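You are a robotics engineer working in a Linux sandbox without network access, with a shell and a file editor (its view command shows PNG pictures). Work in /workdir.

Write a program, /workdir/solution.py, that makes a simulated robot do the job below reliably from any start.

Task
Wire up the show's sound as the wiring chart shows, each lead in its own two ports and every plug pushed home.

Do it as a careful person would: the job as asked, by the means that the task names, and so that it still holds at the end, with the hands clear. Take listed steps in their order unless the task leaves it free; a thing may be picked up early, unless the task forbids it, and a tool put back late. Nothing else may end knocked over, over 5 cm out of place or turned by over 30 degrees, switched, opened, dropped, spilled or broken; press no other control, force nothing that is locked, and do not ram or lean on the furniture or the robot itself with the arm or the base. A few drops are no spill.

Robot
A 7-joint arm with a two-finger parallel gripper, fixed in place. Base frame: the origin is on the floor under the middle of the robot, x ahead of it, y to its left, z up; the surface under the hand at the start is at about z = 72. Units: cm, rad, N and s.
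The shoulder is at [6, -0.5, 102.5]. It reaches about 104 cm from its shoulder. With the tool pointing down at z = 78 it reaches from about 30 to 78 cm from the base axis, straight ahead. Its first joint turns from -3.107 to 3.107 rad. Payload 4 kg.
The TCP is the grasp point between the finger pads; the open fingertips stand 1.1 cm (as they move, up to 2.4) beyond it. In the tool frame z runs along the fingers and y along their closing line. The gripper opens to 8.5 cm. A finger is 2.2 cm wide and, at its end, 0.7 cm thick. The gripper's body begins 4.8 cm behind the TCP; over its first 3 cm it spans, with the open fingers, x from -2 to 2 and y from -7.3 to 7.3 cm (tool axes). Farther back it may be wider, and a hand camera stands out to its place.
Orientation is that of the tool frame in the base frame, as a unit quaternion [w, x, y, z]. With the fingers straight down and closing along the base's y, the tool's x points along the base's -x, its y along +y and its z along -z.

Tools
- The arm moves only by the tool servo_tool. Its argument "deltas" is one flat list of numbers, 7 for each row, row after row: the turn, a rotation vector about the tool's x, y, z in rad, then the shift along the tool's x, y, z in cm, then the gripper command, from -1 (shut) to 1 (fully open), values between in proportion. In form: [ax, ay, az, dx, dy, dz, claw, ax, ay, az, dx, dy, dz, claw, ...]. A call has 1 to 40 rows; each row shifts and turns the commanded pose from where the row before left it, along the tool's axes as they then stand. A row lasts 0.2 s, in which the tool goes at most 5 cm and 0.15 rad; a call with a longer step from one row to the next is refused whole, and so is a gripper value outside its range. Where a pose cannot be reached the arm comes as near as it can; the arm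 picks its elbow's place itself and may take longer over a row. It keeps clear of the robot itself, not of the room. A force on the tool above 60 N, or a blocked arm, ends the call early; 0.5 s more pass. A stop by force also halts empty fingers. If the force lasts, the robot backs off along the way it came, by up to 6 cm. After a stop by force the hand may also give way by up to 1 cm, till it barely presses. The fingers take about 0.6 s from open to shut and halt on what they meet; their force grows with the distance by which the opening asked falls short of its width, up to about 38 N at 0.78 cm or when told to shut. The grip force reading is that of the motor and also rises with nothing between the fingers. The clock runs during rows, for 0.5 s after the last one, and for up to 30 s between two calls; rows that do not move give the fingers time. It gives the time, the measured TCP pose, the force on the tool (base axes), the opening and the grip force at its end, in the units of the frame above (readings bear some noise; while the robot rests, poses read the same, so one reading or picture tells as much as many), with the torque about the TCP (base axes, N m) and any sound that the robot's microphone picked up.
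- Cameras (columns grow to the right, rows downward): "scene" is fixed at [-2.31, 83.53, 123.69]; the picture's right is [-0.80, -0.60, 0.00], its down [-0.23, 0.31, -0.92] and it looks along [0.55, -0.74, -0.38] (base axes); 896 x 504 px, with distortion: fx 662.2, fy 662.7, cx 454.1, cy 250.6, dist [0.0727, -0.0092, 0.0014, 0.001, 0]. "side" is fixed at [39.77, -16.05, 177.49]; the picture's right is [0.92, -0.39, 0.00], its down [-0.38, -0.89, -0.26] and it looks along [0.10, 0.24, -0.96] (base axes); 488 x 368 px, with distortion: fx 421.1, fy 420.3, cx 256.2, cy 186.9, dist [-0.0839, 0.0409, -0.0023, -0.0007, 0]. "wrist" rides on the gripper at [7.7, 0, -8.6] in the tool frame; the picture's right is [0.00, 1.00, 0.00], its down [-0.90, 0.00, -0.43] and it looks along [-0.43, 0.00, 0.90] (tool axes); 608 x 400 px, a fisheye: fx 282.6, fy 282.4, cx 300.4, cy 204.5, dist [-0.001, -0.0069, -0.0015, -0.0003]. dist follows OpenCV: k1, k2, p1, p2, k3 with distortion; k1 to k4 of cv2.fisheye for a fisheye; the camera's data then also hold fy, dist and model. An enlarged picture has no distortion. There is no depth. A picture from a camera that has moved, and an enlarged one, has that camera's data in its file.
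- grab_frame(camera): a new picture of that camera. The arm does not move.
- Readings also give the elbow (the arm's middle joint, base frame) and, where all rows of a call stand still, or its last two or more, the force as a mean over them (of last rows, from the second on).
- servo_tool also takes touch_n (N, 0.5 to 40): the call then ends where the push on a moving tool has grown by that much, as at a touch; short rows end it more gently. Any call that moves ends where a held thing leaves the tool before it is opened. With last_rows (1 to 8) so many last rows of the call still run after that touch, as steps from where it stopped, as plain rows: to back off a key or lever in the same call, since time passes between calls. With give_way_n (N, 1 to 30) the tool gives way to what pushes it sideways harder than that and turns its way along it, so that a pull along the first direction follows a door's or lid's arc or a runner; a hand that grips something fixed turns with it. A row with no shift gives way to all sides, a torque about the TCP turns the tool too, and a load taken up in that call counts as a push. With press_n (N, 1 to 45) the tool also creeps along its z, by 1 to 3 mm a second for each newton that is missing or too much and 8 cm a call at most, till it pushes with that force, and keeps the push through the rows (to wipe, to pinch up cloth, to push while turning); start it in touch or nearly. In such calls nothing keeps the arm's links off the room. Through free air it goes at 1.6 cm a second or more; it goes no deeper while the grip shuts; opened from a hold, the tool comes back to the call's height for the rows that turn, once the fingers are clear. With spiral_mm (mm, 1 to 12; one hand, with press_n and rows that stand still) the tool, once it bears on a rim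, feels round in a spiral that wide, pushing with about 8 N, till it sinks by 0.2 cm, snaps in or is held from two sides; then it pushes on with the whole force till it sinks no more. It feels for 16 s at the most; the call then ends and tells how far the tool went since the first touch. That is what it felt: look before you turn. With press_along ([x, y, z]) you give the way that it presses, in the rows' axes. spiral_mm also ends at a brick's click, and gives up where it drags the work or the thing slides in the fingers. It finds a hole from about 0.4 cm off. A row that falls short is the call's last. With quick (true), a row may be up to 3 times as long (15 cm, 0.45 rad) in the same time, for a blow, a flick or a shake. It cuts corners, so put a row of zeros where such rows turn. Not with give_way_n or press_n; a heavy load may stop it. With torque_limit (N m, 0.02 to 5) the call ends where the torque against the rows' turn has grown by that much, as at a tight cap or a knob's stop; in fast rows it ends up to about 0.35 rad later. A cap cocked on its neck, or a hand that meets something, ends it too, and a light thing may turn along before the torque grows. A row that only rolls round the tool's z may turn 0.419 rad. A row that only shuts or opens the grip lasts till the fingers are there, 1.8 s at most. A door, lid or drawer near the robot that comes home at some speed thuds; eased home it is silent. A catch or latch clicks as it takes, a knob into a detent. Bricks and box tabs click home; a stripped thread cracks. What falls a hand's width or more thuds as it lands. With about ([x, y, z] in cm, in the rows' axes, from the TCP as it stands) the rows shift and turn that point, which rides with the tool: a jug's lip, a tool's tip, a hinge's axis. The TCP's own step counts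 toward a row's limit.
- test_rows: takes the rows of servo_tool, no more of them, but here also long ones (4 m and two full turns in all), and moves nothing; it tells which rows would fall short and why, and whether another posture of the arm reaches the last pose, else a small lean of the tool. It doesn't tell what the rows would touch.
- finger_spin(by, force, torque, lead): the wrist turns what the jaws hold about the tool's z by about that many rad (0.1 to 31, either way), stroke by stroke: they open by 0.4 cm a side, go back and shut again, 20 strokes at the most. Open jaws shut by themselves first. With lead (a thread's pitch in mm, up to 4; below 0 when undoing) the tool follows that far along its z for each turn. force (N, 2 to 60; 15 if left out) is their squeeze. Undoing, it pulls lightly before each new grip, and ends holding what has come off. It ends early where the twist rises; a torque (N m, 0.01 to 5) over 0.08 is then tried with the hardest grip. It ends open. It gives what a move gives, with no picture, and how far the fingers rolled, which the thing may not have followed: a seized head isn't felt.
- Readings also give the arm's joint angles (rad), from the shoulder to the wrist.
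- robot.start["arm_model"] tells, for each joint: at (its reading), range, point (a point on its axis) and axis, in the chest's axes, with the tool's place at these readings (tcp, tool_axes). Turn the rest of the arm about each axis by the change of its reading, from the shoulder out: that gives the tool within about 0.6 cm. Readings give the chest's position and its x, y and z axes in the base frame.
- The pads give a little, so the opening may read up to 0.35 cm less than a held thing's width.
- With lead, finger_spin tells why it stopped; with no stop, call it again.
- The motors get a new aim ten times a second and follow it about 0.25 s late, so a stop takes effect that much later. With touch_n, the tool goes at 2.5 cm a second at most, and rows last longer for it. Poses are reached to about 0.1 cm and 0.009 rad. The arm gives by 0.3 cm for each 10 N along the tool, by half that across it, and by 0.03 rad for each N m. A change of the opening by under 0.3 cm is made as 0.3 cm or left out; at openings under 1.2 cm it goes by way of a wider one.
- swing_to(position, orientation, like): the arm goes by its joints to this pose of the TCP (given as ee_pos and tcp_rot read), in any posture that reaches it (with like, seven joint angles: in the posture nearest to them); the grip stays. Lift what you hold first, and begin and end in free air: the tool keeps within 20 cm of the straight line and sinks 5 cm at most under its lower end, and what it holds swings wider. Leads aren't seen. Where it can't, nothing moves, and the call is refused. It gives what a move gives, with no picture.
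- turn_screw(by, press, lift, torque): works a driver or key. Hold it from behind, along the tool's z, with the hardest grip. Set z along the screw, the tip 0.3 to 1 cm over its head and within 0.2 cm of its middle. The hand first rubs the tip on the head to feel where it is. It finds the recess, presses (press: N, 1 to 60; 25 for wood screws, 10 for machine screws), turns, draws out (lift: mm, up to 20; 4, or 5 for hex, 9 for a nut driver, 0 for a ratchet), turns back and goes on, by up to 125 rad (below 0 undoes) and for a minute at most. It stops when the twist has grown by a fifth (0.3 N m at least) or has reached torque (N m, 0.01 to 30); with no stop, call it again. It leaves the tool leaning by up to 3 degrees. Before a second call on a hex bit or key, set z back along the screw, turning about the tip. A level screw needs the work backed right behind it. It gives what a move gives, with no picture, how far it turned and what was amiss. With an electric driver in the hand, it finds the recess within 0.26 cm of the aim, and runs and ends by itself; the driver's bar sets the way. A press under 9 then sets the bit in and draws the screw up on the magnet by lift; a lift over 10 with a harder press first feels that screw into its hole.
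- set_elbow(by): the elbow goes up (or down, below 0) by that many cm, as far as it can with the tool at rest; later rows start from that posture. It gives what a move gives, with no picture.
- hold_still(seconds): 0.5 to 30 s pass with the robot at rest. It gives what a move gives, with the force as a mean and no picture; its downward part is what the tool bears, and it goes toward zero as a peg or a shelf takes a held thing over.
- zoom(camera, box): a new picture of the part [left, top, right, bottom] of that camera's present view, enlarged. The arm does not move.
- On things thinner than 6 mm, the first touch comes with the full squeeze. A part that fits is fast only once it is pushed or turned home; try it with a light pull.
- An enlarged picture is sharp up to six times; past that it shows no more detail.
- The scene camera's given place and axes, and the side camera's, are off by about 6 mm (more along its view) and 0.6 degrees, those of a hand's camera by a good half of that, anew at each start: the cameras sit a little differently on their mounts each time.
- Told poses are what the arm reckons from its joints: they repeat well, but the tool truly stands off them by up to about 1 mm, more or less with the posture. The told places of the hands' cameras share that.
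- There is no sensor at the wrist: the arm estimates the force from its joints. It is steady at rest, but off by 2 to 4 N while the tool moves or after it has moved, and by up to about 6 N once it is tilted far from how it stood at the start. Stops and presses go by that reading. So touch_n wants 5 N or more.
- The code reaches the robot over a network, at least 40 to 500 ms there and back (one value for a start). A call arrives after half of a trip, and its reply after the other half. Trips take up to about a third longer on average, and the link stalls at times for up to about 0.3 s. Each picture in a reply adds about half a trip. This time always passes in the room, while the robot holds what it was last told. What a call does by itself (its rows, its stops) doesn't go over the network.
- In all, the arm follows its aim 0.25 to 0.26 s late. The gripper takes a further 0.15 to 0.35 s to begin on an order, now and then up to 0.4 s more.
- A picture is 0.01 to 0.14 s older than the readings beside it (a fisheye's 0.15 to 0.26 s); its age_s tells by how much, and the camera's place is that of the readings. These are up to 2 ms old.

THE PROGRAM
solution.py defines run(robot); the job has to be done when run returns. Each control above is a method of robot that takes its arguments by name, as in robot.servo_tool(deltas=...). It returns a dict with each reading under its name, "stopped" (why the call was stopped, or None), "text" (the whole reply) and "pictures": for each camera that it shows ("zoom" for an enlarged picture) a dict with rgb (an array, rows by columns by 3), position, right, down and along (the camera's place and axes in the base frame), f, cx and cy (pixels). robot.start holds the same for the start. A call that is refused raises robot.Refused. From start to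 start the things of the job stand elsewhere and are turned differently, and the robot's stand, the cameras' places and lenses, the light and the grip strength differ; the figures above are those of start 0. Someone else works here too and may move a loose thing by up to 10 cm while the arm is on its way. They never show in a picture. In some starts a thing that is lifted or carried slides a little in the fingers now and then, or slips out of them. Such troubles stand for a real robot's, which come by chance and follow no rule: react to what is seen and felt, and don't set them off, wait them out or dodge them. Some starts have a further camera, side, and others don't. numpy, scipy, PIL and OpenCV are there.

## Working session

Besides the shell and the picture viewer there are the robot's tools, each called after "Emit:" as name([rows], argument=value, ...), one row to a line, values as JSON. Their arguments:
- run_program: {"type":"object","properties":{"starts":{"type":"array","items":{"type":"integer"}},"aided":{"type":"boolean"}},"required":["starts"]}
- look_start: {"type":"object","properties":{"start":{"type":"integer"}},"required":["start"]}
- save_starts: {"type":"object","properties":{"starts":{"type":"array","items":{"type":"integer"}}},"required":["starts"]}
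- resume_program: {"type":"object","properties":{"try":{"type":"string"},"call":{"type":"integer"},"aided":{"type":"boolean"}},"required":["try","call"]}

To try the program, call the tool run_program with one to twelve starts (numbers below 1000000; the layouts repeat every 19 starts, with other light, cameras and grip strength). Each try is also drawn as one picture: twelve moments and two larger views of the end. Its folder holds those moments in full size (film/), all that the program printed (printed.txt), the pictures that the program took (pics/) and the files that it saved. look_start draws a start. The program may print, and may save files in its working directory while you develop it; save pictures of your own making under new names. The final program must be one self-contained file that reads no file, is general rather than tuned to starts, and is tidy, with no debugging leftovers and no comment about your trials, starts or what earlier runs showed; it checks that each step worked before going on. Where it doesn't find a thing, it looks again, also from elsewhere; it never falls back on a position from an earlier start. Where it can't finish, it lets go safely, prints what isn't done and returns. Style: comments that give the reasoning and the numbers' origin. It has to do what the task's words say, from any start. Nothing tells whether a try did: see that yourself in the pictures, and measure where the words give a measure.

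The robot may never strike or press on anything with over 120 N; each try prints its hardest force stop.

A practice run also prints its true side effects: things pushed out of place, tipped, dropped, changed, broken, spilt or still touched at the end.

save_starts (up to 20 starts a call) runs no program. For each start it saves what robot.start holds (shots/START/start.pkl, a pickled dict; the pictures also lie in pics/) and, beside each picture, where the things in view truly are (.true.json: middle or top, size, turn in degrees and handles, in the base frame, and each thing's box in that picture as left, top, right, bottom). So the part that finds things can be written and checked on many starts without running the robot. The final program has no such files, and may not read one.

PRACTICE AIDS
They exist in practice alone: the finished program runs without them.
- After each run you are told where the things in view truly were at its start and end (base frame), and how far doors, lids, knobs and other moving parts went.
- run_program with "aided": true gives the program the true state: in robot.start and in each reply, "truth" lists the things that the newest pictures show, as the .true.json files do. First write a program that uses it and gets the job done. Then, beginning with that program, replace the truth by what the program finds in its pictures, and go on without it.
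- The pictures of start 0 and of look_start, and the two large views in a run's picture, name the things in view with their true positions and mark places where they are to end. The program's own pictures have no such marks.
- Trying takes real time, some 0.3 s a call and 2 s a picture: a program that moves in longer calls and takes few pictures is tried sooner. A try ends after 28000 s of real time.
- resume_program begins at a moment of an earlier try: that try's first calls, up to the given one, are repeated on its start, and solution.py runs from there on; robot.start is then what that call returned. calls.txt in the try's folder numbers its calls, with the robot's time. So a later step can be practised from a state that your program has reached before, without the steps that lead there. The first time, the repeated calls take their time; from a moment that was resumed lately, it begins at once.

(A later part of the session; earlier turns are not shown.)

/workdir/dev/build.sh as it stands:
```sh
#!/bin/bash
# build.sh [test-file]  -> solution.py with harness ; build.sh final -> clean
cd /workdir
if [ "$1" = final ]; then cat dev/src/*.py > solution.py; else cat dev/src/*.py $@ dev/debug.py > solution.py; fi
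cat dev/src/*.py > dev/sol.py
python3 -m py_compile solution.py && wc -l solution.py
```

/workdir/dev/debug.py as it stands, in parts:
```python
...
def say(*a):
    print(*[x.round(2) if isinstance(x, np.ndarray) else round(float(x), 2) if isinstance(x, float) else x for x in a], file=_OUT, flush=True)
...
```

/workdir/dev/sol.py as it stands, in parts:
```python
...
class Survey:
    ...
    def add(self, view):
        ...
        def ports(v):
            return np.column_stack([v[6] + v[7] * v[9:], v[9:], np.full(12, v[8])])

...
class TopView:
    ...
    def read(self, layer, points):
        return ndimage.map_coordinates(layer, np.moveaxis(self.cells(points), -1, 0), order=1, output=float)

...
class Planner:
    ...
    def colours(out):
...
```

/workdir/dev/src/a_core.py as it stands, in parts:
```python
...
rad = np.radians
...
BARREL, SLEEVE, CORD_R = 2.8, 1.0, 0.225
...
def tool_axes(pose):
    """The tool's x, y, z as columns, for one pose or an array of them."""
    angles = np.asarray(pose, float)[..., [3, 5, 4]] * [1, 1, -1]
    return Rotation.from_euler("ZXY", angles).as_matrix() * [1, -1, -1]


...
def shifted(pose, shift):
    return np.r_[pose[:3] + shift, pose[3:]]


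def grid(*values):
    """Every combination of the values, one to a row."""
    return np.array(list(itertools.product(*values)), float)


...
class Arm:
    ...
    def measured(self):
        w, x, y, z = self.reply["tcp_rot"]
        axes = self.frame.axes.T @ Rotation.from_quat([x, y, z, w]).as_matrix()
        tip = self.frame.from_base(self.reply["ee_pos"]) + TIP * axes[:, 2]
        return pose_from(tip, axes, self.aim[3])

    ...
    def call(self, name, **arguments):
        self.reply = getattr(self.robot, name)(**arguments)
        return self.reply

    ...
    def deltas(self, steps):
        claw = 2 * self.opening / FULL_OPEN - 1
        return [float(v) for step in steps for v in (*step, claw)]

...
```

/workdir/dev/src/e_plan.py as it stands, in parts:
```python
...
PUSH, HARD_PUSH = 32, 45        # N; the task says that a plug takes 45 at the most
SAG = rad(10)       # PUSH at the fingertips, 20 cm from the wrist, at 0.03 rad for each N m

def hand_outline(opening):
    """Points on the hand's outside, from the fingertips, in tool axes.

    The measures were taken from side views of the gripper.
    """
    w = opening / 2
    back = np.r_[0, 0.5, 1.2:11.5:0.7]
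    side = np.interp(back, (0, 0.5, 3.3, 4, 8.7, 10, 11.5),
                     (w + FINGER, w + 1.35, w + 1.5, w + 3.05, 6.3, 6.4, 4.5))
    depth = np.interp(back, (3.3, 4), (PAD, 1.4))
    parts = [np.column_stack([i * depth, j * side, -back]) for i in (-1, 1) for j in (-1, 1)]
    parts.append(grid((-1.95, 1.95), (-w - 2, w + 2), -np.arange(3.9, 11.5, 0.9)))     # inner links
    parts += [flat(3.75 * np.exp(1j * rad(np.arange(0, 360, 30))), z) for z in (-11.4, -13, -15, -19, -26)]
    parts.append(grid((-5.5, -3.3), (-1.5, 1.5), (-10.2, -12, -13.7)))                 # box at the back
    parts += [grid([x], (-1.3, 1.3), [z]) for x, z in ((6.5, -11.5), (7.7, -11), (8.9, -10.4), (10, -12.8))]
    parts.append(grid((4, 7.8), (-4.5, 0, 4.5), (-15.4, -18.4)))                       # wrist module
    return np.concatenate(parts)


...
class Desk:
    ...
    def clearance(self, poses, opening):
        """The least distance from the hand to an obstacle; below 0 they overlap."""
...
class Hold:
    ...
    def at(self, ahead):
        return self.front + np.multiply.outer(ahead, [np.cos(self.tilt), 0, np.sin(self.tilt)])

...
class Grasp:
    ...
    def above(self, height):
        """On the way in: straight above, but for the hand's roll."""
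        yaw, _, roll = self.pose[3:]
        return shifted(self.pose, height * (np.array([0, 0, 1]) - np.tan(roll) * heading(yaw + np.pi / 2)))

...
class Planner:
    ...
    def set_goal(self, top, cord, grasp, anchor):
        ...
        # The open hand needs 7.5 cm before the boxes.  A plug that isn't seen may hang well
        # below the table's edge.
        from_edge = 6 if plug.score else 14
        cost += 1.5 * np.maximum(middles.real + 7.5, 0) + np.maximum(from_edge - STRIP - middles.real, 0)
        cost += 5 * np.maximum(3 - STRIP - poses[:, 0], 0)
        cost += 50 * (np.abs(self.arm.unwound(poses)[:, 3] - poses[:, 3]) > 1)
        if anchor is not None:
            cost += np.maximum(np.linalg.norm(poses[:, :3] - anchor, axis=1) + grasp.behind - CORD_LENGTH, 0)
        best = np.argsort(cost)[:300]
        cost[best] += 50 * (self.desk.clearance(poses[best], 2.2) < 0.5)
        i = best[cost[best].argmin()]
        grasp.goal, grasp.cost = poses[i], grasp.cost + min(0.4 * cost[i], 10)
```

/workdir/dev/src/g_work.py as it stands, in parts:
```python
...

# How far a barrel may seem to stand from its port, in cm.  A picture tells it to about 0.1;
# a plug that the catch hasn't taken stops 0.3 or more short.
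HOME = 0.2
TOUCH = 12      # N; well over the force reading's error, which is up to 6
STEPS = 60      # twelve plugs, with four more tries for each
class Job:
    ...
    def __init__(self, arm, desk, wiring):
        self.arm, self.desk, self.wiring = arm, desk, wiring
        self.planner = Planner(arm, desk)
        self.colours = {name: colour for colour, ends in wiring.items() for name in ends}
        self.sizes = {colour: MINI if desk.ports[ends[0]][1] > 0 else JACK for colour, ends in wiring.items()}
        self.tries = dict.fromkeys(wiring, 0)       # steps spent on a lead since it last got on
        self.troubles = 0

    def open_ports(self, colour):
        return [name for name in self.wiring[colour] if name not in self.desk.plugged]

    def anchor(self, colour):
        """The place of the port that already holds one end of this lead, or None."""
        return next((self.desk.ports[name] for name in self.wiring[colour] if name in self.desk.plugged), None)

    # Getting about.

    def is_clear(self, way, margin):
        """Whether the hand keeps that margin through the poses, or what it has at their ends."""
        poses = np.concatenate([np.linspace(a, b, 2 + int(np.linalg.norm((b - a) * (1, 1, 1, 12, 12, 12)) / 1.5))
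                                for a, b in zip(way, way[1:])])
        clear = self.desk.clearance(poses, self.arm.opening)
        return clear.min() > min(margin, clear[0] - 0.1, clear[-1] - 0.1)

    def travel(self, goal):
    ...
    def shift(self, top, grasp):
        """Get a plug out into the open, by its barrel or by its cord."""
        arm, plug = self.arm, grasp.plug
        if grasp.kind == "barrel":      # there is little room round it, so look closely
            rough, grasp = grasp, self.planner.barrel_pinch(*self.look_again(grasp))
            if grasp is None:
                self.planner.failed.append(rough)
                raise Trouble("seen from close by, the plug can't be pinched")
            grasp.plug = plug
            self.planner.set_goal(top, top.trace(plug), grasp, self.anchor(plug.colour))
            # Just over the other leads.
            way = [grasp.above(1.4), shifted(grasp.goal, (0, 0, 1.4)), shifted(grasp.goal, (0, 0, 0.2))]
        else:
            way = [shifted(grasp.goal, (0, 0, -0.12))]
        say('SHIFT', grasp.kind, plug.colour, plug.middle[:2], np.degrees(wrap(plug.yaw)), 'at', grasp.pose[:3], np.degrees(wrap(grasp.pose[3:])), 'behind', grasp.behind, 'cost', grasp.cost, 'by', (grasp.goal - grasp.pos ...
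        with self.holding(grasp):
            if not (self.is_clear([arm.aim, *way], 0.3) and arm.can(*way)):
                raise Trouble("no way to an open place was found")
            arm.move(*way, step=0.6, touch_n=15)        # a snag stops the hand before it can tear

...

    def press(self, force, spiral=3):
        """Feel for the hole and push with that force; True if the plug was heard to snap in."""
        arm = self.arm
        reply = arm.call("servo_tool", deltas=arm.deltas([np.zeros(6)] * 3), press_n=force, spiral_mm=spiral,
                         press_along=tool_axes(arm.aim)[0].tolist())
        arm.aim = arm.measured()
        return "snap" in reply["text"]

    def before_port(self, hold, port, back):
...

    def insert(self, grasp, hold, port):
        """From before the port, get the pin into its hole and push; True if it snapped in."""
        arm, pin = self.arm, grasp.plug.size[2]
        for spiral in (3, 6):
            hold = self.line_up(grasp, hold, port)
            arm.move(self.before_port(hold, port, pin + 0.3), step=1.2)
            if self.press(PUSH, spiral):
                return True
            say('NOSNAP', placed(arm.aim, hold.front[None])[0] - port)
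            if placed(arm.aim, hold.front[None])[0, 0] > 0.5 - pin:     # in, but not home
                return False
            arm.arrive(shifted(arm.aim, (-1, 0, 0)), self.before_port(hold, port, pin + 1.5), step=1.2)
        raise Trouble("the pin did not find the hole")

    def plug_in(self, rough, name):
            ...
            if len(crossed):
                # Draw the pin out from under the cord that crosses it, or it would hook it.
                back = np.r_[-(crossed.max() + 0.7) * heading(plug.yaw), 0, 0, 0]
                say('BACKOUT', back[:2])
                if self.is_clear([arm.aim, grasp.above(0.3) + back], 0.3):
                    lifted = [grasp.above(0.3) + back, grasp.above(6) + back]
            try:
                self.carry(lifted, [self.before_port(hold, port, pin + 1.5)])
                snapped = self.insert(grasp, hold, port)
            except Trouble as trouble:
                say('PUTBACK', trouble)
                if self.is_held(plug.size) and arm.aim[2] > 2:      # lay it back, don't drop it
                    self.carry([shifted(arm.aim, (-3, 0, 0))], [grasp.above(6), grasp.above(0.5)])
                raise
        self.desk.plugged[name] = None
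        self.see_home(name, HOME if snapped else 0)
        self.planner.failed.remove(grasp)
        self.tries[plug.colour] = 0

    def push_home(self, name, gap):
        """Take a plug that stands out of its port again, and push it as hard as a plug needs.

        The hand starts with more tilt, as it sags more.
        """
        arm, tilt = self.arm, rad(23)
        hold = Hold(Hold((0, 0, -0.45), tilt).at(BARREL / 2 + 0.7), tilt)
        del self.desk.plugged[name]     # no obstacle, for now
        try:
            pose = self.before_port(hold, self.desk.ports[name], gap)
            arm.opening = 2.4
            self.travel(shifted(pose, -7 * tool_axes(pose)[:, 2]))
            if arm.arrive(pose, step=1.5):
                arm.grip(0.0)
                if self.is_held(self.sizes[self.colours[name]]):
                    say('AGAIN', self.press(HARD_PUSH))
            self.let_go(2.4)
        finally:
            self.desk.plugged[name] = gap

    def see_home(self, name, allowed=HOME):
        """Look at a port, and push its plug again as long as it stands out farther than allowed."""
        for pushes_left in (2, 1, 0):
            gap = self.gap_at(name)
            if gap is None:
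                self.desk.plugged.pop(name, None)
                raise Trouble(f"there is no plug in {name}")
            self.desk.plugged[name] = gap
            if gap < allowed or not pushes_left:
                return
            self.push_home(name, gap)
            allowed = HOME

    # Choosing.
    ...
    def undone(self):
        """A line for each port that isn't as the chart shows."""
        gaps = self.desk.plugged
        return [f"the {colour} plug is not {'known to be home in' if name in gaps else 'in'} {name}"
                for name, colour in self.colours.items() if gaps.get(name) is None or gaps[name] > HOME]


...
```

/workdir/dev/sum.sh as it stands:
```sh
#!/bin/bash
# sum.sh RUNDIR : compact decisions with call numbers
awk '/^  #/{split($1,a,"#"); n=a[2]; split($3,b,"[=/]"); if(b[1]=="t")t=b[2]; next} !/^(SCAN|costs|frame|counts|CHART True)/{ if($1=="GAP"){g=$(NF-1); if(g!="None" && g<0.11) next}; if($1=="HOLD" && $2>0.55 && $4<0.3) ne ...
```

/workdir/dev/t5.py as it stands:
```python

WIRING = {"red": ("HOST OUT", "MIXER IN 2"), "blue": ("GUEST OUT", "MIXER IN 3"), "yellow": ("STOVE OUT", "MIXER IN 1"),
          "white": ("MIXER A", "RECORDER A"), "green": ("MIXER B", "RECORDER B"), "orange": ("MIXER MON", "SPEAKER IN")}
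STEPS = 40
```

```bash
cd /workdir; cat dev/t7.py; cp -r dev/src dev/src_v4; grep -h AGAIN -B3 runs/022_start6/debug.txt | cut -c1-420 | head -40; cat dev/off3.py
```

```text
PUSH = 9; STEPS = 11
_V = [0]
def _push_home(self, name, gap):
    arm, tilt = self.arm, rad(23)
    v = _V[0] % 4; _V[0] += 1
    hold = Hold(Hold((0, 0, -0.8), tilt).at(4.25) if v % 2 else Hold((0, 0, -0.45), tilt).at(BARREL / 2 + 0.7), tilt)
    del self.desk.plugged[name]
    try:
        pose = self.before_port(hold, self.desk.ports[name], gap)
        arm.opening = 2.4
        self.travel(shifted(pose, -7 * tool_axes(pose)[:, 2]))
        if arm.arrive(pose, step=1.5):
            arm.grip(0.0)
            s = v >= 2 and self.press(HARD_PUSH)
            if not s and (v < 2 or not arm.reply["stopped"]):
                reply = arm.call("servo_tool", deltas=arm.deltas([np.zeros(6)] * 15), press_n=HARD_PUSH, press_along=tool_axes(arm.aim)[0].tolist())
                arm.aim = arm.measured(); s = "plain" * ("snap" in reply["text"])
            say('AGAIN', ['barrel', 'sleeve'][v % 2], ['plain', 'spiral'][v // 2], name, gap, s or False)
        self.let_go(2.4)
    finally:
        self.desk.plugged[name] = gap
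Job.push_home = _push_home
  #75 servo t=111/102 [ -2.98 -25.28   3.59] [  0.  23. -15.] F[ 0. -1. -1.] o=2.40 q=[-0.4  0.8  0.7  2.2 -0.5  0.1 -0.1]  
  #76 servo t=113/104 [ -3.   -25.41   3.61] [ -0.  23. -15.] F[-0. -2. -0.] o=1.44 q=[-0.4  0.8  0.7  2.2 -0.5  0.1 -0.1]  
  #77 servo t=117/112 [ -1.1  -25.46   3.48] [ -0.  17. -16.] F[-27.   0.  15.] o=1.44 q=[-0.5  0.8  0.8  2.1 -0.4  0.3 -0.1] {'press_n': 45} heard: snap | stops so far: 1 | stopped in row 15: the arm was blocked (hand on something outside); the commanded pose is now the measured one
AGAIN barrel plain RECORDER B 1.02 plain
--
  #136 servo t=214/199 [-5.07 -7.47  3.26] [-0. 23. -0.] F[ 0. -0. -2.] o=2.40 q=[-0.5  0.7  0.2  2.   0.8  0.2 -1.6]  stops so far: 1
  #137 servo t=216/200 [-5.07 -7.5   3.27] [ 0. 23.  0.] F[-0. -1. -2.] o=0.76 q=[-0.5  0.7  0.2  2.   0.8  0.2 -1.6]  stops so far: 1
  #138 servo t=220/205 [-3.84 -7.56  3.09] [ 1. 21. -1.] F[-35.  -6.   9.] o=0.76 q=[-0.7  0.7  0.1  1.9  0.7  0.3 -1.5] {'press_n': 45} heard: snap | stops so far: 1
AGAIN sleeve plain MIXER B 1.14 plain
--
  #175 servo t=294/311 [-2.49 36.15  3.63] [ 0. 23. 30.] F[ 0. -0. -3.] o=2.56 q=[-0.5  1.2 -0.2  0.9  0.6  0.5 -1.7]  stops so far: 1
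  #176 servo t=295/313 [-2.51 36.15  3.66] [-0. 23. 30.] F[ 0. -1. -1.] o=1.20 q=[-0.5  1.2 -0.1  0.9  0.6  0.5 -1.7]  stops so far: 1
  #177 servo t=305/333 [-1.14 36.07  3.65] [ 0. 12. 27.] F[-12.  -3.  -0.] o=1.20 q=[-0.6  1.3 -0.4  0.6  0.5  0.8 -1.2] {'press_n': 45, 'spiral_mm': 3} the tool went since the first touch: [-0.03, -1.84, 0.16] | heard: snap | stops so far: 1 | stopped in row 3: it sank and bears again, or is held from two sides; the commanded pose is now the measured one
AGAIN barrel spiral HOST OUT 0.54 True
--
  #237 servo t=411/479 [-4.4   7.39  3.23] [ 0. 23. -0.] F[ 0. -1. -2.] o=2.56 q=[-0.5  0.9  0.1  1.5  0.5  0.6 -1.5]  stops so far: 1
  #238 servo t=412/483 [-4.41  7.38  3.26] [ 0. 23. -0.] F[-0. -1. -1.] o=0.76 q=[-0.5  0.9  0.1  1.5  0.5  0.6 -1.5]  stops so far: 1
  #239 servo t=423/519 [-3.87  7.27  3.34] [ 0. 12. -3.] F[-11.  -2.   0.] o=0.76 q=[-0.6  0.9 -0.1  1.3  0.4  0.8 -1.2] {'press_n': 45, 'spiral_mm': 3} the tool went since the first touch: [-0.02, -0.93, 0.2] | heard: snap | stops so far: 1 | stopped in row 3: it sank and bears again, or is held from two sides; the commanded pose is now the measured one
AGAIN sleeve spiral MIXER IN 2 0.51 True
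--
  #274 servo t=486/617 [-2.44 19.99  3.65] [ 0. 23.  0.] F[-0. -1. -2.] o=2.56 q=[-0.4  1.1  0.   1.   0.4  0.9 -1.4]  stops so far: 1
  #275 servo t=487/619 [-2.44 19.94  3.64] [-0. 23.  0.] F[-1. -2. -2.] o=1.20 q=[-0.4  1.1  0.   1.   0.4  0.9 -1.4]  stops so far: 1
  #276 servo t=491/628 [-1.1  19.87  3.35] [-0. 19. -1.] F[-32. -14.   6.] o=1.20 q=[-0.5  1.2 -0.   0.8  0.4  1.  -1.3] {'press_n': 45} heard: snap | stops so far: 1
AGAIN barrel plain STOVE OUT 0.51 plain
--
  #312 servo t=552/730 [-4.99 11.78  3.24] [-0. 23.  0.] F[ 0. -1. -1.] o=2.56 q=[-0.4  0.9  0.1  1.4  0.5  0.7 -1.5]  stops so far: 1
  #313 servo t=554/735 [-5.01 11.79  3.28] [-0. 23.  0.] F[-0. -2. -1.] o=0.40 q=[-0.4  0.9  0.1  1.4  0.5  0.7 -1.5]  stops so far: 1
  #314 servo t=558/751 [-4.79 12.02  3.02] [ 0. 20. -1.] F[-36.  -9.   6.] o=0.36 q=[-0.5  1.   0.   1.3  0.5  0.7 -1.4] {'press_n': 45} stops so far: 1
AGAIN sleeve plain MIXER IN 1 1.02 False
--
  #323 servo t=571/769 [-2.48 11.81  3.47] [ 0. 23. -0.] F[-0. -0. -1.] o=2.40 q=[-0.5  0.9  0.1  1.3  0.5  0.7 -1.4]  stops so far: 1
  #324 servo t=572/772 [-2.48 11.67  3.45] [-0. 23. -0.] F[-1. -2. -1.] o=1.20 q=[-0.5  0.9  0.1  1.3  0.5  0.7 -1.4]  stops so far: 1
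  #325 servo t=583/801 [-1.14 11.62  3.39] [-0. 12. -4.] F[-12.  -2.   0.] o=1.16 q=[-0.6  1.  -0.1  1.1  0.3  1.  -1.1] {'press_n': 45, 'spiral_mm': 3} the tool went since the first touch: [0.08, -1.76, 0.06] | heard: snap | stops so far: 1 | stopped in row 3: it sank and bears again, or is held from two sides; the commanded pose is now the measured one
AGAIN barrel spiral MIXER IN 1 0.45 True
--
  #361 servo t=642/905 [ -6.03 -36.29   3.41] [ -0.  23. -40.] F[-0. -0. -1.] o=2.40 q=[-0.7  0.8  0.1  2.2 -1.8 -0.7  1.2]  stops so far: 1
  #362 servo t=643/912 [ -6.03 -36.31   3.43] [ -0.  23. -40.] F[-0. -0. -1.] o=0.68 q=[-0.7  0.8  0.1  2.2 -1.8 -0.7  1.2]  stops so far: 1
  #363 servo t=650/953 [ -3.98 -36.4    3.56] [ -0.  13. -41.] F[-15.  -1.   1.] o=0.76 q=[-0.9  0.8  0.   2.  -2.1 -0.8  1.7] {'press_n': 45, 'spiral_mm': 3} the tool went since the first touch: [0.02, -2.47, 0.2] | heard: snap | stops so far: 1 | stopped in row 3: it sank and bears again, or is held from two sides; the commanded pose is now the measured one
AGAIN sleeve spiral SPEAKER IN 2.04 True
--
from off1 import *
for a in sys.argv[1:]:
    r,n=a.split(':');L=load('runs/0%s_start%s'%tuple(r.split('s')));arm=arm_of(L);desk=Desk(ports_of(L));P=Planner(arm,desk)
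    t=[t for t in tops(L) if t[0]<=int(n) and len(t[1])>1][-1];desk.plugged=t[2];top=build(L,t);out=[];t1=time.time()
    for p in top.plugs:
        op=[n for n in W[p.colour] if n not in t[2]];an=[desk.ports[n] for n in W[p.colour] if n in t[2]]
        g=P.for_plugging(top,p,desk.ports[max(op,key=lambda n:abs(desk.ports[n][1]))])
        if g is None or g.cost>2:
            s=P.for_shifting(top,p,an[0] if an else None);o=s and s.goal-s.pose
            out.append('%s(%.1f,%.0f) d%s %s'%(p.colour[0],p.middle[0],np.degrees(wrap(p.yaw)),g and round(g.cost,1),s and '%s c%.1f b%.1f r%.0f >%.0f,%.0f,%.0f'%(s.kind[0],s.cost,s.behind,np.degrees(s.pose[5]),o[0],o[1],np.degrees(o[3]))))
    print(a,'%.1fs'%(time.time()-t1),' | '.join(out))
```

```bash
cd /workdir; python3 - <<'E'
import re
def sub(f,a,b):
    p='dev/src/'+f; s=open(p).read(); assert s.count(a)==1,(f,a,s.count(a)); open(p,'w').write(s.replace(a,b))
sub('e_plan.py','''    parts = [np.column_stack([i * depth, j * side, -back]) for i in (-1, 1) for j in (-1, 1)]
''','''    parts = [np.column_stack([i * depth, j * side, -back]) for i in (-1, 1) for j in (-1, 1)]
    # Up to the ports' height the points stand so close that no plug fits between them.
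    parts += [np.column_stack([i * depth, j * side, -back])[:8]
              for i, j in np.r_[grid((-1, 1), (-0.5, 0, 0.5)), grid([0], (-1, 1))]]
''')
sub('e_plan.py','''        best = np.argsort(cost)[:300]
        cost[best] += 50 * (self.desk.clearance(poses[best], 2.2) < 0.5)
''','''        best = np.argsort(cost)[:250]
        cost[best] += 50 * (self.desk.clearance(poses[best], 2.2) < 0.5)
        best = best[np.argsort(cost[best])[:100]]
        ways = np.linspace(grasp.pose, poses[best], 8)
        ways[..., 2] += HOP * (grasp.kind == "barrel")
        clear = self.desk.clearance(ways.reshape(-1, 6), 0.0).reshape(8, -1)
        cost[best] += 50 * (clear.min(0) < np.minimum(clear[0] - 0.05, 0.4))
''')
sub('e_plan.py','''SAG = rad(10) ''','''HOP = 1.4           # a barrel that is lifted this far passes over the other leads
SAG = rad(10) ''')
sub('g_work.py','''            # Just over the other leads.
            way = [grasp.above(1.4), shifted(grasp.goal, (0, 0, 1.4)), shifted(grasp.goal, (0, 0, 0.2))]''','''            way = [grasp.above(HOP), shifted(grasp.goal, (0, 0, HOP)), shifted(grasp.goal, (0, 0, 0.2))]''')
sub('g_work.py','''# How far a barrel may seem to stand from its port, in cm.  A picture tells it to about 0.1;
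# a plug that the catch hasn't taken stops 0.3 or more short.
HOME = 0.2
''','''# How far a barrel may seem to stand from its port, in cm.  A picture tells it to 0.1 or 0.2;
# a plug that the catch hasn't taken stops 0.3 or more short.  One that was heard to snap in
# gets the benefit of the doubt.
HOME, HOME_IF_HEARD = 0.2, 0.26
''')
sub('g_work.py','''        self.troubles = 0

''','''        self.heard = set()                          # ports whose catch was heard to snap
        self.troubles = 0

''')
sub('g_work.py','''    # Getting about.
''','''    def is_home(self, name):
        gap = self.desk.plugged.get(name)
        return gap is not None and gap < (HOME_IF_HEARD if name in self.heard else HOME)

    # Getting about.
''')
sub('g_work.py','''    def press(self, force, spiral=3):
        """Feel for the hole and push with that force; True if the plug was heard to snap in."""
        arm = self.arm
        reply = arm.call("servo_tool", deltas=arm.deltas([np.zeros(6)] * 3), press_n=force, spiral_mm=spiral,
                         press_along=tool_axes(arm.aim)[0].tolist())
        arm.aim = arm.measured()
        return "snap" in reply["text"]
''','''    def press(self, name, rows=3, **options):
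        """Push the plug in the fingers into that port; True if it was heard to snap in."""
        arm = self.arm
        reply = arm.call("servo_tool", deltas=arm.deltas([np.zeros(6)] * rows),
                         press_along=tool_axes(arm.aim)[0].tolist(), **options)
        arm.aim = arm.measured()
        self.heard.discard(name)
        if "snap" in reply["text"]:
            self.heard.add(name)
        return name in self.heard
''')
sub('g_work.py','''    def insert(self, grasp, hold, port):
        """From before the port, get the pin into its hole and push; True if it snapped in."""
        arm, pin = self.arm, grasp.plug.size[2]
''','''    def insert(self, grasp, hold, name):
        """From before the port, feel for the hole with the pin and push it in."""
        arm, port, pin = self.arm, self.desk.ports[name], grasp.plug.size[2]
''')
sub('g_work.py','''            if self.press(PUSH, spiral):
                return True
''','''            if self.press(name, press_n=PUSH, spiral_mm=spiral):
                return
''')
sub('g_work.py','''     # in, but not home
                return False
''','''     # in, but not home
                return
''')
sub('g_work.py','''snapped = self.insert(grasp, hold, port)''','''self.insert(grasp, hold, name)''')
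sub('g_work.py','''        self.see_home(name, HOME if snapped else 0)''','''        self.see_home(name, push_anyway=name not in self.heard)''')
sub('g_work.py','''at(BARREL / 2 + 0.7), tilt)''','''at(BARREL / 2 + 0.9), tilt)''')
sub('g_work.py','''                    say('AGAIN', self.press(HARD_PUSH))
''','''                    # If the plug doesn't sink under the spiral's light push, that call runs
                    # out without ever pushing hard.
                    if not (self.press(name, press_n=HARD_PUSH, spiral_mm=3) or arm.reply["stopped"]):
                        self.press(name, rows=15, press_n=HARD_PUSH)
                    say('AGAIN', name, gap, name in self.heard)
''')
sub('g_work.py','''    def see_home(self, name, allowed=HOME):
        """Look at a port, and push its plug again as long as it stands out farther than allowed."""''','''    def see_home(self, name, push_anyway=False):
        """Look at a port, and push its plug again if it stands out, twice at the most."""''')
sub('g_work.py','''            if gap < allowed or not pushes_left:
                return
            self.push_home(name, gap)
            allowed = HOME
''','''            if not pushes_left or (self.is_home(name) and not push_anyway):
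                return
            self.push_home(name, gap)
            push_anyway = False
''')
sub('g_work.py','''        gaps = self.desk.plugged
        return [f"the {colour} plug is not {'known to be home in' if name in gaps else 'in'} {name}"
                for name, colour in self.colours.items() if gaps.get(name) is None or gaps[name] > HOME]''','''        return [f"the {colour} plug is not {'known to be home in' if name in self.desk.plugged else 'in'} {name}"
                for name, colour in self.colours.items() if not self.is_home(name)]''')
E
dev/build.sh dev/t5.py; cd dev; ls ../runs | tr '\n' ' '; cat off1.py; timeout 500 python3 off3.py 21s30:80 18s4:100 21s18:70 21s15:70
```

```text
1783 solution.py
002_start1 003_start0 004_start0 005_start0 006_start0 007_start0 008_start0 009_start0 010_start0 011_start0 012_start0 012_start1 012_start10 012_start11 012_start2 012_start3 012_start4 012_start5 012_start6 012_start7 012_start8 012_start9 013_start0 013_start1 013_start2 013_start3 013_start4 013_start5 014_start0 014_start1 014_start11 014_start2 014_start3 014_start9 015_start104 015_start28 015_start47 015_start66 015_start85 015_start9 016_start0 016_start1 016_start11 016_start2 016_start3 016_start9 017_start28 017_start47 017_start66 017_start9 018_start10 018_start12 018_start13 018_start4 018_start5 018_start6 018_start7 018_start8 019_start4 020_start10 021_start14 021_start15 021_start16 021_start17 021_start18 021_start19 021_start21 021_start30 022_start10 022_start18 022_start21 022_start30 022_start5 022_start6 from lg import *
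import sol,glob
class R:
    Refused=Exception
    def __init__(s,L):s.start=L['start']
def arm_of(L):
    a=Arm(R(L));a.use_frame(L['F']);a.mount=L['mount'];return a
def ports_of(L):
    for k,n,d in L['notes']:
        if k=='ports':return d['ports']
    return {k:np.array([0,v,4.]) for k,v in PORT_PATTERN.items()}
SIZES={c:MINI if c in('red','blue','yellow') else JACK for c in COLOURS}
W={"red": ("HOST OUT", "MIXER IN 2"), "blue": ("GUEST OUT", "MIXER IN 3"), "yellow": ("STOVE OUT", "MIXER IN 1"),
          "white": ("MIXER A", "RECORDER A"), "green": ("MIXER B", "RECORDER B"), "orange": ("MIXER MON", "SPEAKER IN")}
def loose_of(pl):return {c:(SIZES[c],sum(n not in pl for n in W[c])) for c in W if any(n not in pl for n in W[c])}
def tops(L):
    "list of (call number, tiles, plugged)"
    return [(n,[(View(p,L['F'],L['mount']),lo,hi) for _,p,lo,hi in k['tiles']],k['plugged']) for kd,n,k in L['notes'] if kd=='top']
def build(L,t):
    ports=ports_of(L);top=TopView(t[1],loose_of(t[2]),[ports[n] for n in t[2]])
    rgb=np.zeros(top.points.shape,np.float32);best=np.full(top.seen.shape,np.inf);y=top.points[...,1]
    for v,lo,hi in t[1]:
        c,s=v.sample(top.points);o=np.where(s,abs(y-(lo[1]+hi[1])/2),np.inf);rgb[o<best]=c[o<best];best=np.minimum(best,o)
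    top.rgb=rgb;return top
def top_at(L,n,wide=None):
    ts=[t for t in tops(L) if t[0]<=n and (wide is None or (len(t[1])>1)==wide)]
    return build(L,ts[-1])Traceback (most recent call last):
  File "/workdir/dev/off3.py", line 3, in <module>
    r,n=a.split(':');L=load('runs/0%s_start%s'%tuple(r.split('s')));arm=arm_of(L);desk=Desk(ports_of(L));P=Planner(arm,desk)
                       ~~~~^^^^^^^^^^^^^^^^^^^^^^^^^^^^^^^^^^^^^^^^
  File "/workdir/dev/lg.py", line 6, in load
    L=pickle.load(open(run+'/log.pkl','rb'));L['F']=Frame(*L['frame']);return L
                  ~~~~^^^^^^^^^^^^^^^^^^^^^
FileNotFoundError: [Errno 2] No such file or directory: 'runs/021_start30/log.pkl'
```

```bash
cd /workdir; timeout 500 python3 dev/off3.py 21s30:80 21s30:400 18s4:100 21s18:70 21s15:70; dev/sum.sh runs/021_start30 | grep -E "TROUBLE|SHIFT"
```

```text
21s30:80 3.2s y(-2.7,-105) dNone b c2.4 b0.0 r-24 >-5,-9,0 | g(-2.1,106) dNone b c3.4 b-0.7 r24 >-6,8,0 | o(-12.3,78) dNone c c0.9 b3.9 r0 >3,-2,0 | o(-14.0,72) d12.7 c c0.9 b3.9 r0 >-1,4,0
21s30:400 1.5s o(-12.3,80) dNone c c1.1 b6.9 r0 >3,-2,0 | o(-14.0,73) d11.6 c c1.7 b5.4 r0 >6,0,0
18s4:100 2.5s g(-1.8,81) dNone c c1.2 b3.9 r0 >-6,0,0 | o(-14.3,101) dNone c c1.1 b6.4 r0 >2,3,0 | o(-16.1,111) dNone c c1.7 b7.9 r0 >-1,-14,0
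21s18:70 1.3s y(-3.7,-112) dNone b c2.0 b0.0 r-20 >-4,-6,45 | g(-1.0,83) dNone c c2.4 b6.4 r0 >-7,14,0
21s15:70 2.6s y(-0.7,-91) dNone c c5.3 b19.4 r0 >-12,10,0 | g(-5.2,115) d2.5 b c1.7 b0.0 r12 >-10,15,-15 | g(-1.7,112) dNone c c7.1 b26.9 r0 >-4,0,0
#91 t101 SHIFT cord green [-2.3 -13.4] 86.7 at [-2.8 -18.8 0.2] [8.2 0 0] behind 5.4 cost 1.1 by [-6 -1] 0.0
#175 t216 SHIFT cord yellow [-2.6 14.6] -95.2 at [-4.9 19.5 0.2] [36.7 0 0] behind 6.4 cost 1.8 by [-5 -13] 0.0
#181 t227 TROUBLE the arm was stopped over the table
#204 t258 SHIFT barrel yellow [-2.6 14.7] -93.2 at [-2.6 14.7 0.5] [-93.5 0 24] behind 0.0 cost 2.2 by [-5 -9] 0.0
#409 t554 SHIFT cord orange [-12.2 -15.4] 78.5 at [-13.6 -22.1 0.2] [34.5 0 0] behind 6.9 cost 1.1 by [3 -2] 0.0
```

```bash
cd /workdir; dev/build.sh dev/t5.py; grep -n "PUSH = \|^STEPS\|HOP" solution.py; python3 -m pyflakes solution.py 2>&1 | head
```

```text
1783 solution.py
930:PUSH, HARD_PUSH = 32, 45        # N; the task says that a plug takes 45 at the most
931:HOP = 1.4           # a barrel that is lifted this far passes over the other leads
1236:        ways[..., 2] += HOP * (grasp.kind == "barrel")
1330:STEPS = 60      # twelve plugs, with four more tries for each
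1500:            way = [grasp.above(HOP), shifted(grasp.goal, (0, 0, HOP)), shifted(grasp.goal, (0, 0, 0.2))]
1741:STEPS = 40
python3.13: No module named pyflakes
```

Emit:
run_program(starts=[20,22,23,25,26,29,37,49])

```text
start 20: the program ran to its end; ended at 540 s after 404 calls; force stops 0; side effects: sd blue lead is still touched; picture: runs/023_start20/film.png
truly, at the start (base frame, cm): red lead middle [45.2, 68.8, 72.5]; red plug middle [37.6, 55.4, 72.6], turned -108.0 degrees; red plug middle [39.4, 55.7, 72.6], turned -140.0 degrees; blue lead middle [28.6, 58.6, 72.2]; blue plug middle [34.4, 44.7, 72.6], turned -150.0 degrees; blue plug middle [37.7, 46.6, 72.6], turned -150.0 degrees; yellow lead middle [42.7, 60.3, 72.3]; yellow plug middle [47.4, 45.9, 72.6], turned 30.0 degrees; yellow plug middle [50.7, 47.4, 72.6], turned 179.0 degrees; white lead middle [34.5, 18.8, 72.3]; white plug middle [29.9, 34.0, 72.7], turned 173.0 degrees; white plug middle [33.6, 34.6, 72.7], turned 16.0 degrees; green lead middle [45.7, 12.6, 72.4]; green plug middle [48.5, 28.4, 72.7], turned 172.0 degrees; green plug middle [51.9, 26.8, 72.7], turned 166.0 degrees; orange lead middle [44.0, 19.0, 72.3]
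truly, at the end (base frame, cm): red lead middle [36.8, 66.9, 72.5]; red plug middle [38.3, 51.9, 72.6], turned 166.0 degrees; red plug middle [39.9, 52.4, 72.7], turned -76.0 degrees; blue lead middle [40.6, 55.8, 81.6]; blue plug middle [52.3, 67.4, 76.1], turned -84.0 degrees; blue plug middle [52.2, 42.5, 76.0], turned -87.0 degrees; yellow lead middle [41.4, 61.1, 73.4]; yellow plug middle [52.3, 59.5, 76.0], turned -94.0 degrees; yellow plug middle [52.3, 51.3, 76.0], turned 105.0 degrees; white lead middle [34.5, 18.8, 72.3]; white plug middle [29.9, 34.0, 72.7], turned 170.0 degrees; white plug middle [33.6, 34.6, 72.7], turned 24.0 degrees; green lead middle [42.7, 16.7, 74.6]; green plug middle [53.1, 14.4, 76.0], turned 89.0 degrees; green plug middle [53.1, 32.1, 76.0], turned -86.0 degrees; orange lead middle [40.2, 14.9, 74.2]
Not done: the red plug is not in HOST OUT; the red plug is not in MIXER IN 2; the white plug is not in MIXER A; the white plug is not in RECORDER A.

start 22: the program ran to its end; ended at 789 s after 547 calls; force stops 0; side effects: none; picture: runs/023_start22/film.png
truly, at the start (base frame, cm): red lead middle [65.5, -29.2, 72.4]; red plug middle [50.5, -26.7, 72.6], turned 96.0 degrees; red plug middle [51.2, -31.9, 72.6], turned -80.0 degrees; blue lead middle [60.5, -27.1, 72.4]; blue plug middle [46.9, -20.3, 72.6], turned -116.0 degrees; blue plug middle [46.1, -23.8, 72.6], turned -110.0 degrees; yellow lead middle [67.8, -40.9, 72.3]; yellow plug middle [53.6, -37.8, 72.6], turned -104.0 degrees; yellow plug middle [52.4, -41.4, 72.6], turned 61.0 degrees; white lead middle [7.0, -19.9, 72.4]; white plug middle [23.3, -19.6, 72.7], turned -164.0 degrees; white plug middle [22.2, -23.0, 72.7],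 turned 113.0 degrees; green lead middle [18.3, -38.1, 72.3]; green plug middle [34.2, -37.9, 72.7], turned 67.0 degrees; green plug middle [33.8, -41.7, 72.7], turned -90.0 degrees; orange lead middle [17.3, -20.8, 72.3]
truly, at the end (base frame, cm): red lead middle [60.8, -32.0, 74.2]; red plug middle [46.9, -42.3, 76.0], turned -3.0 degrees; red plug middle [75.5, -42.2, 76.0], turned -1.0 degrees; blue lead middle [55.5, -29.0, 74.0]; blue plug middle [42.5, -42.3, 76.0], turned 0.0 degrees; blue plug middle [67.5, -42.3, 76.0], turned 10.0 degrees; yellow lead middle [57.3, -30.1, 73.9]; yellow plug middle [59.5, -42.3, 76.0], turned 8.0 degrees; yellow plug middle [51.3, -42.3, 76.0], turned 176.0 degrees; white lead middle [24.1, -30.8, 74.2]; white plug middle [19.2, -43.1, 76.0], turned -180.0 degrees; white plug middle [36.5, -43.1, 76.0], turned -180.0 degrees; green lead middle [24.5, -30.8, 74.1]; green plug middle [14.4, -43.1, 76.0], turned -39.0 degrees; green plug middle [32.1, -43.1, 76.0], turned -144.0 degrees; orange lead middle [16.5, -30.4, 73.7]
All six leads are plugged in as the chart shows.

start 23: the program ran to its end; ended at 765 s after 506 calls; force stops 0; side effects: none; picture: runs/023_start23/film.png
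truly, at the start (base frame, cm): red lead middle [53.0, -37.8, 72.4]; red plug middle [38.8, -34.0, 72.6], turned -51.0 degrees; red plug middle [37.9, -37.7, 72.6], turned 72.0 degrees; blue lead middle [60.3, -21.2, 72.3]; blue plug middle [45.5, -24.4, 72.6], turned 101.0 degrees; blue plug middle [46.8, -28.0, 72.6], turned 63.0 degrees; yellow lead middle [66.2, -32.8, 72.3]; yellow plug middle [51.2, -34.9, 72.6], turned -74.0 degrees; yellow plug middle [52.2, -38.5, 72.6], turned 62.0 degrees; white lead middle [19.3, -24.0, 72.3]; white plug middle [34.2, -20.0, 72.7], turned 99.0 degrees; white plug middle [35.3, -23.6, 72.7], turned -69.0 degrees; green lead middle [10.7, -38.4, 72.4]; green plug middle [26.6, -38.5, 72.7], turned 91.0 degrees; green plug middle [26.0, -41.9, 72.7], turned 84.0 degrees; orange lead middle [7.1, -35.9, 72.7]
truly, at the end (base frame, cm): red lead middle [61.3, -32.2, 74.1]; red plug middle [75.5, -42.3, 76.0], turned 180.0 degrees; red plug middle [46.9, -42.3, 76.0], turned 180.0 degrees; blue lead middle [55.1, -30.4, 73.8]; blue plug middle [67.5, -42.3, 76.0], turned 179.0 degrees; blue plug middle [42.5, -42.3, 76.0], turned 177.0 degrees; yellow lead middle [54.9, -27.6, 73.6]; yellow plug middle [51.3, -42.3, 76.0], turned 8.0 degrees; yellow plug middle [59.5, -42.3, 76.0], turned 5.0 degrees; white lead middle [27.5, -29.0, 74.0]; white plug middle [19.2, -43.1, 76.0], turned -177.0 degrees; white plug middle [36.5, -43.1, 76.0], turned -40.0 degrees; green lead middle [17.9, -33.8, 73.6]; green plug middle [14.4, -43.1, 76.0], turned 0.0 degrees; green plug middle [32.1, -43.1, 76.0], turned -172.0 degrees; orange lead middle [14.9, -35.8, 73.9]
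All six leads are plugged in as the chart shows.

start 25: the program ran to its end; ended at 1088 s after 717 calls; force stops 0; side effects: none; picture: runs/023_start25/film.png
truly, at the start (base frame, cm): red lead middle [58.6, -34.6, 72.3]; red plug middle [43.6, -35.4, 72.6], turned -81.0 degrees; red plug middle [44.1, -39.2, 72.6], turned -81.0 degrees; blue lead middle [73.5, -24.2, 72.3]; blue plug middle [59.1, -19.4, 72.6], turned 69.0 degrees; blue plug middle [58.4, -23.1, 72.6], turned 31.0 degrees; yellow lead middle [70.7, -34.0, 72.3]; yellow plug middle [55.6, -35.3, 72.6], turned -70.0 degrees; yellow plug middle [56.4, -39.0, 72.6], turned 65.0 degrees; white lead middle [11.8, -30.7, 72.5]; white plug middle [24.6, -21.3, 72.7], turned -67.0 degrees; white plug middle [27.1, -25.5, 72.7], turned -62.0 degrees; green lead middle [13.5, -38.6, 72.3]; green plug middle [29.3, -36.8, 72.7], turned 63.0 degrees; green plug middle [29.3, -40.5, 72.7], turned -78.0 degrees; orange lead middle [23.0, -29.4, 72.3]
truly, at the end (base frame, cm): red lead middle [65.2, -31.3, 74.2]; red plug middle [80.5, -42.3, 76.0], turned 180.0 degrees; red plug middle [51.9, -42.3, 76.0], turned 176.0 degrees; blue lead middle [61.2, -29.6, 74.0]; blue plug middle [72.5, -42.3, 76.0], turned 180.0 degrees; blue plug middle [47.5, -42.3, 76.0], turned 1.0 degrees; yellow lead middle [61.3, -27.7, 73.8]; yellow plug middle [56.3, -42.3, 76.0], turned 2.0 degrees; yellow plug middle [64.5, -42.3, 76.0], turned 2.0 degrees; white lead middle [32.7, -27.9, 74.0]; white plug middle [41.5, -43.1, 76.0], turned -180.0 degrees; white plug middle [24.2, -43.1, 76.0], turned -172.0 degrees; green lead middle [21.4, -33.9, 74.2]; green plug middle [19.4, -43.1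, 76.0], turned 3.0 degrees; green plug middle [37.1, -43.1, 76.0], turned -6.0 degrees; orange lead middle [19.7, -32.0, 73.4]
All six leads are plugged in as the chart shows.

start 26: the program ran to its end; ended at 1408 s after 940 calls; force stops 0; side effects: sd blue lead a on the floor; sd blue lead b on the floor; picture: runs/023_start26/film.png
truly, at the start (base frame, cm): red lead middle [64.3, -28.3, 72.3]; red plug middle [49.1, -28.2, 72.6], turned -38.0 degrees; red plug middle [49.6, -32.0, 72.6], turned 75.0 degrees; blue lead middle [77.1, -16.4, 71.8]; blue plug middle [62.8, -21.2, 72.6], turned 117.0 degrees; blue plug middle [64.5, -24.6, 72.6], turned 117.0 degrees; yellow lead middle [71.8, -34.5, 72.3]; yellow plug middle [56.8, -36.1, 72.6], turned -68.0 degrees; yellow plug middle [57.7, -39.8, 72.6], turned 69.0 degrees; white lead middle [21.7, -21.5, 72.5]; white plug middle [37.4, -18.2, 72.7], turned -82.0 degrees; white plug middle [37.4, -21.7, 72.7], turned -85.0 degrees; green lead middle [15.1, -41.1, 72.3]; green plug middle [29.9, -37.8, 72.7], turned 102.0 degrees; green plug middle [31.2, -41.4, 72.7], turned -66.0 degrees; orange lead middle [24.9, -25.0, 72.4]
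truly, at the end (base frame, cm): red lead middle [66.1, -31.9, 73.7]; red plug middle [80.5, -42.3, 76.0], turned 180.0 degrees; red plug middle [51.9, -42.3, 76.0], turned 0.0 degrees; blue lead middle [69.1, -15.2, 0.4]; blue plug middle [54.1, -11.7, 0.6], turned 72.0 degrees; blue plug middle [56.9, -6.1, 0.6], turned 76.0 degrees; yellow lead middle [60.8, -28.0, 73.8]; yellow plug middle [64.5, -42.3, 76.0], turned 7.0 degrees; yellow plug middle [56.3, -42.3, 76.0], turned 1.0 degrees; white lead middle [29.9, -29.3, 73.8]; white plug middle [41.5, -43.1, 76.0], turned -5.0 degrees; white plug middle [24.2, -43.1, 76.0], turned -3.0 degrees; green lead middle [26.1, -30.2, 73.6]; green plug middle [19.4, -43.1, 76.0], turned -162.0 degrees; green plug middle [37.1, -43.1, 76.0], turned -5.0 degrees; orange lead middle [23.5, -31.7, 73.9]
Not done: the blue plug is not in GUEST OUT; the blue plug is not in MIXER IN 3.

start 29: the program ran to its end; ended at 1368 s after 731 calls; force stops 2, the hardest at 75 N; side effects: none; picture: runs/023_start29/film.png
truly, at the start (base frame, cm): red lead middle [64.2, -23.5, 72.3]; red plug middle [49.5, -27.2, 72.6], turned -59.0 degrees; red plug middle [50.9, -30.7, 72.6], turned 98.0 degrees; blue lead middle [56.5, -26.2, 72.6]; blue plug middle [41.9, -23.0, 72.6], turned 84.0 degrees; blue plug middle [41.7, -26.8, 72.6], turned -73.0 degrees; yellow lead middle [47.3, -35.5, 72.3]; yellow plug middle [32.3, -37.4, 72.6], turned -66.0 degrees; yellow plug middle [33.3, -41.1, 72.6], turned 67.0 degrees; white lead middle [13.3, -18.2, 72.3]; white plug middle [29.2, -19.6, 72.7], turned -99.0 degrees; white plug middle [28.4, -23.3, 72.7], turned -98.0 degrees; green lead middle [6.9,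 -39.1, 72.3]; green plug middle [22.5, -36.1, 72.7], turned 74.0 degrees; green plug middle [22.8, -39.9, 72.7], turned -77.0 degrees; orange lead middle [18.7, -31.7, 72.3]
truly, at the end (base frame, cm): red lead middle [56.1, -29.4, 73.5]; red plug middle [41.9, -42.3, 76.0], turned 0.0 degrees; red plug middle [70.5, -42.3, 76.0], turned 178.0 degrees; blue lead middle [50.3, -28.7, 74.1]; blue plug middle [37.5, -42.3, 76.0], turned 178.0 degrees; blue plug middle [62.5, -42.3, 76.0], turned 2.0 degrees; yellow lead middle [54.6, -30.1, 73.5]; yellow plug middle [54.5, -42.3, 76.0], turned 32.0 degrees; yellow plug middle [46.3, -42.3, 76.0], turned 7.0 degrees; white lead middle [22.8, -29.0, 73.8]; white plug middle [14.2, -43.1, 76.0], turned -179.0 degrees; white plug middle [31.5, -43.1, 76.0], turned -180.0 degrees; green lead middle [12.9, -32.1, 74.5]; green plug middle [9.4, -43.1, 76.0], turned -179.0 degrees; green plug middle [27.1, -43.1, 76.0], turned -179.0 degrees; orange lead middle [9.5, -32.9, 74.4]
All six leads are plugged in as the chart shows.

start 37: the program ran to its end; ended at 880 s after 589 calls; force stops 0; side effects: none; picture: runs/023_start37/film.png
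truly, at the start (base frame, cm): red lead middle [75.6, -32.5, 72.3]; red plug middle [61.3, -27.5, 72.6], turned 18.0 degrees; red plug middle [60.5, -31.2, 72.6], turned 60.0 degrees; blue lead middle [61.1, -22.3, 72.3]; blue plug middle [46.9, -27.6, 72.6], turned 108.0 degrees; blue plug middle [48.7, -30.9, 72.6], turned 64.0 degrees; yellow lead middle [73.0, -40.3, 72.3]; yellow plug middle [58.9, -36.2, 72.6], turned -105.0 degrees; yellow plug middle [57.7, -39.8, 72.6], turned 60.0 degrees; white lead middle [29.1, -20.2, 72.3]; white plug middle [44.9, -18.4, 72.7], turned 73.0 degrees; white plug middle [44.9, -22.2, 72.7], turned -84.0 degrees; green lead middle [20.6, -39.3, 72.3]; green plug middle [36.5, -38.8, 72.7], turned 68.0 degrees; green plug middle [36.2, -42.6, 72.7], turned -89.0 degrees; orange lead middle [19.9, -28.3, 72.3]
truly, at the end (base frame, cm): red lead middle [66.3, -31.1, 74.1]; red plug middle [80.5, -42.3, 76.0], turned 180.0 degrees; red plug middle [51.9, -42.3, 76.0], turned 1.0 degrees; blue lead middle [60.1, -30.3, 74.0]; blue plug middle [72.5, -42.3, 76.0], turned 177.0 degrees; blue plug middle [47.5, -42.3, 76.0], turned -2.0 degrees; yellow lead middle [63.8, -29.3, 73.4]; yellow plug middle [64.5, -42.3, 76.0], turned 137.0 degrees; yellow plug middle [56.3, -42.3, 76.0], turned 178.0 degrees; white lead middle [32.4, -29.0, 73.9]; white plug middle [24.2, -43.1, 76.0], turned -177.0 degrees; white plug middle [41.5, -43.1, 76.0], turned -177.0 degrees; green lead middle [28.3, -29.3, 73.7]; green plug middle [19.4, -43.1, 76.0], turned -2.0 degrees; green plug middle [37.1, -43.1, 76.0], turned -176.0 degrees; orange lead middle [20.8, -30.2, 73.9]
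All six leads are plugged in as the chart shows.

start 49: the program ran to its end; ended at 776 s after 525 calls; force stops 0; side effects: none; picture: runs/023_start49/film.png
truly, at the start (base frame, cm): red lead middle [21.7, 38.8, 72.4]; red plug middle [32.4, 28.1, 72.6], turned -157.0 degrees; red plug middle [35.3, 32.1, 72.6], turned -115.0 degrees; blue lead middle [32.2, 35.7, 72.3]; blue plug middle [38.6, 22.7, 72.6], turned -142.0 degrees; blue plug middle [42.5, 23.9, 72.6], turned 56.0 degrees; yellow lead middle [28.8, 49.2, 72.3]; yellow plug middle [36.8, 36.9, 72.6], turned 33.0 degrees; yellow plug middle [40.0, 38.8, 72.6], turned -150.0 degrees; white lead middle [50.5, 4.3, 72.4]; white plug middle [37.1, 12.9, 72.7], turned -128.0 degrees; white plug middle [39.5, 15.7, 72.7], turned -135.0 degrees; green lead middle [70.4, 8.7, 72.3]; green plug middle [57.4, 16.8, 72.7], turned -125.0 degrees; green plug middle [59.1, 20.2, 72.7], turned 67.0 degrees; orange lead middle [61.7, -2.3, 72.3]
truly, at the end (base frame, cm): red lead middle [28.3, 39.4, 74.7]; red plug middle [26.0, 55.0, 76.0], turned 137.0 degrees; red plug middle [46.2, 34.8, 76.0], turned -46.0 degrees; blue lead middle [33.2, 38.4, 74.2]; blue plug middle [31.7, 49.3, 76.0], turned 135.0 degrees; blue plug middle [49.4, 31.7, 76.0], turned -45.0 degrees; yellow lead middle [27.9, 38.7, 74.9]; yellow plug middle [37.3, 43.7, 76.0], turned 138.0 degrees; yellow plug middle [43.1, 37.9, 76.0], turned -60.0 degrees; white lead middle [52.8, 11.2, 74.0]; white plug middle [66.4, 15.8, 76.0], turned 134.0 degrees; white plug middle [54.2, 28.0, 76.0], turned 83.0 degrees; green lead middle [64.3, 7.8, 74.9]; green plug middle [69.8, 12.4, 76.0], turned 135.0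 degrees; green plug middle [57.3, 24.9, 76.0], turned -6.0 degrees; orange lead middle [59.7, 4.7, 73.7]
All six leads are plugged in as the chart shows.
```

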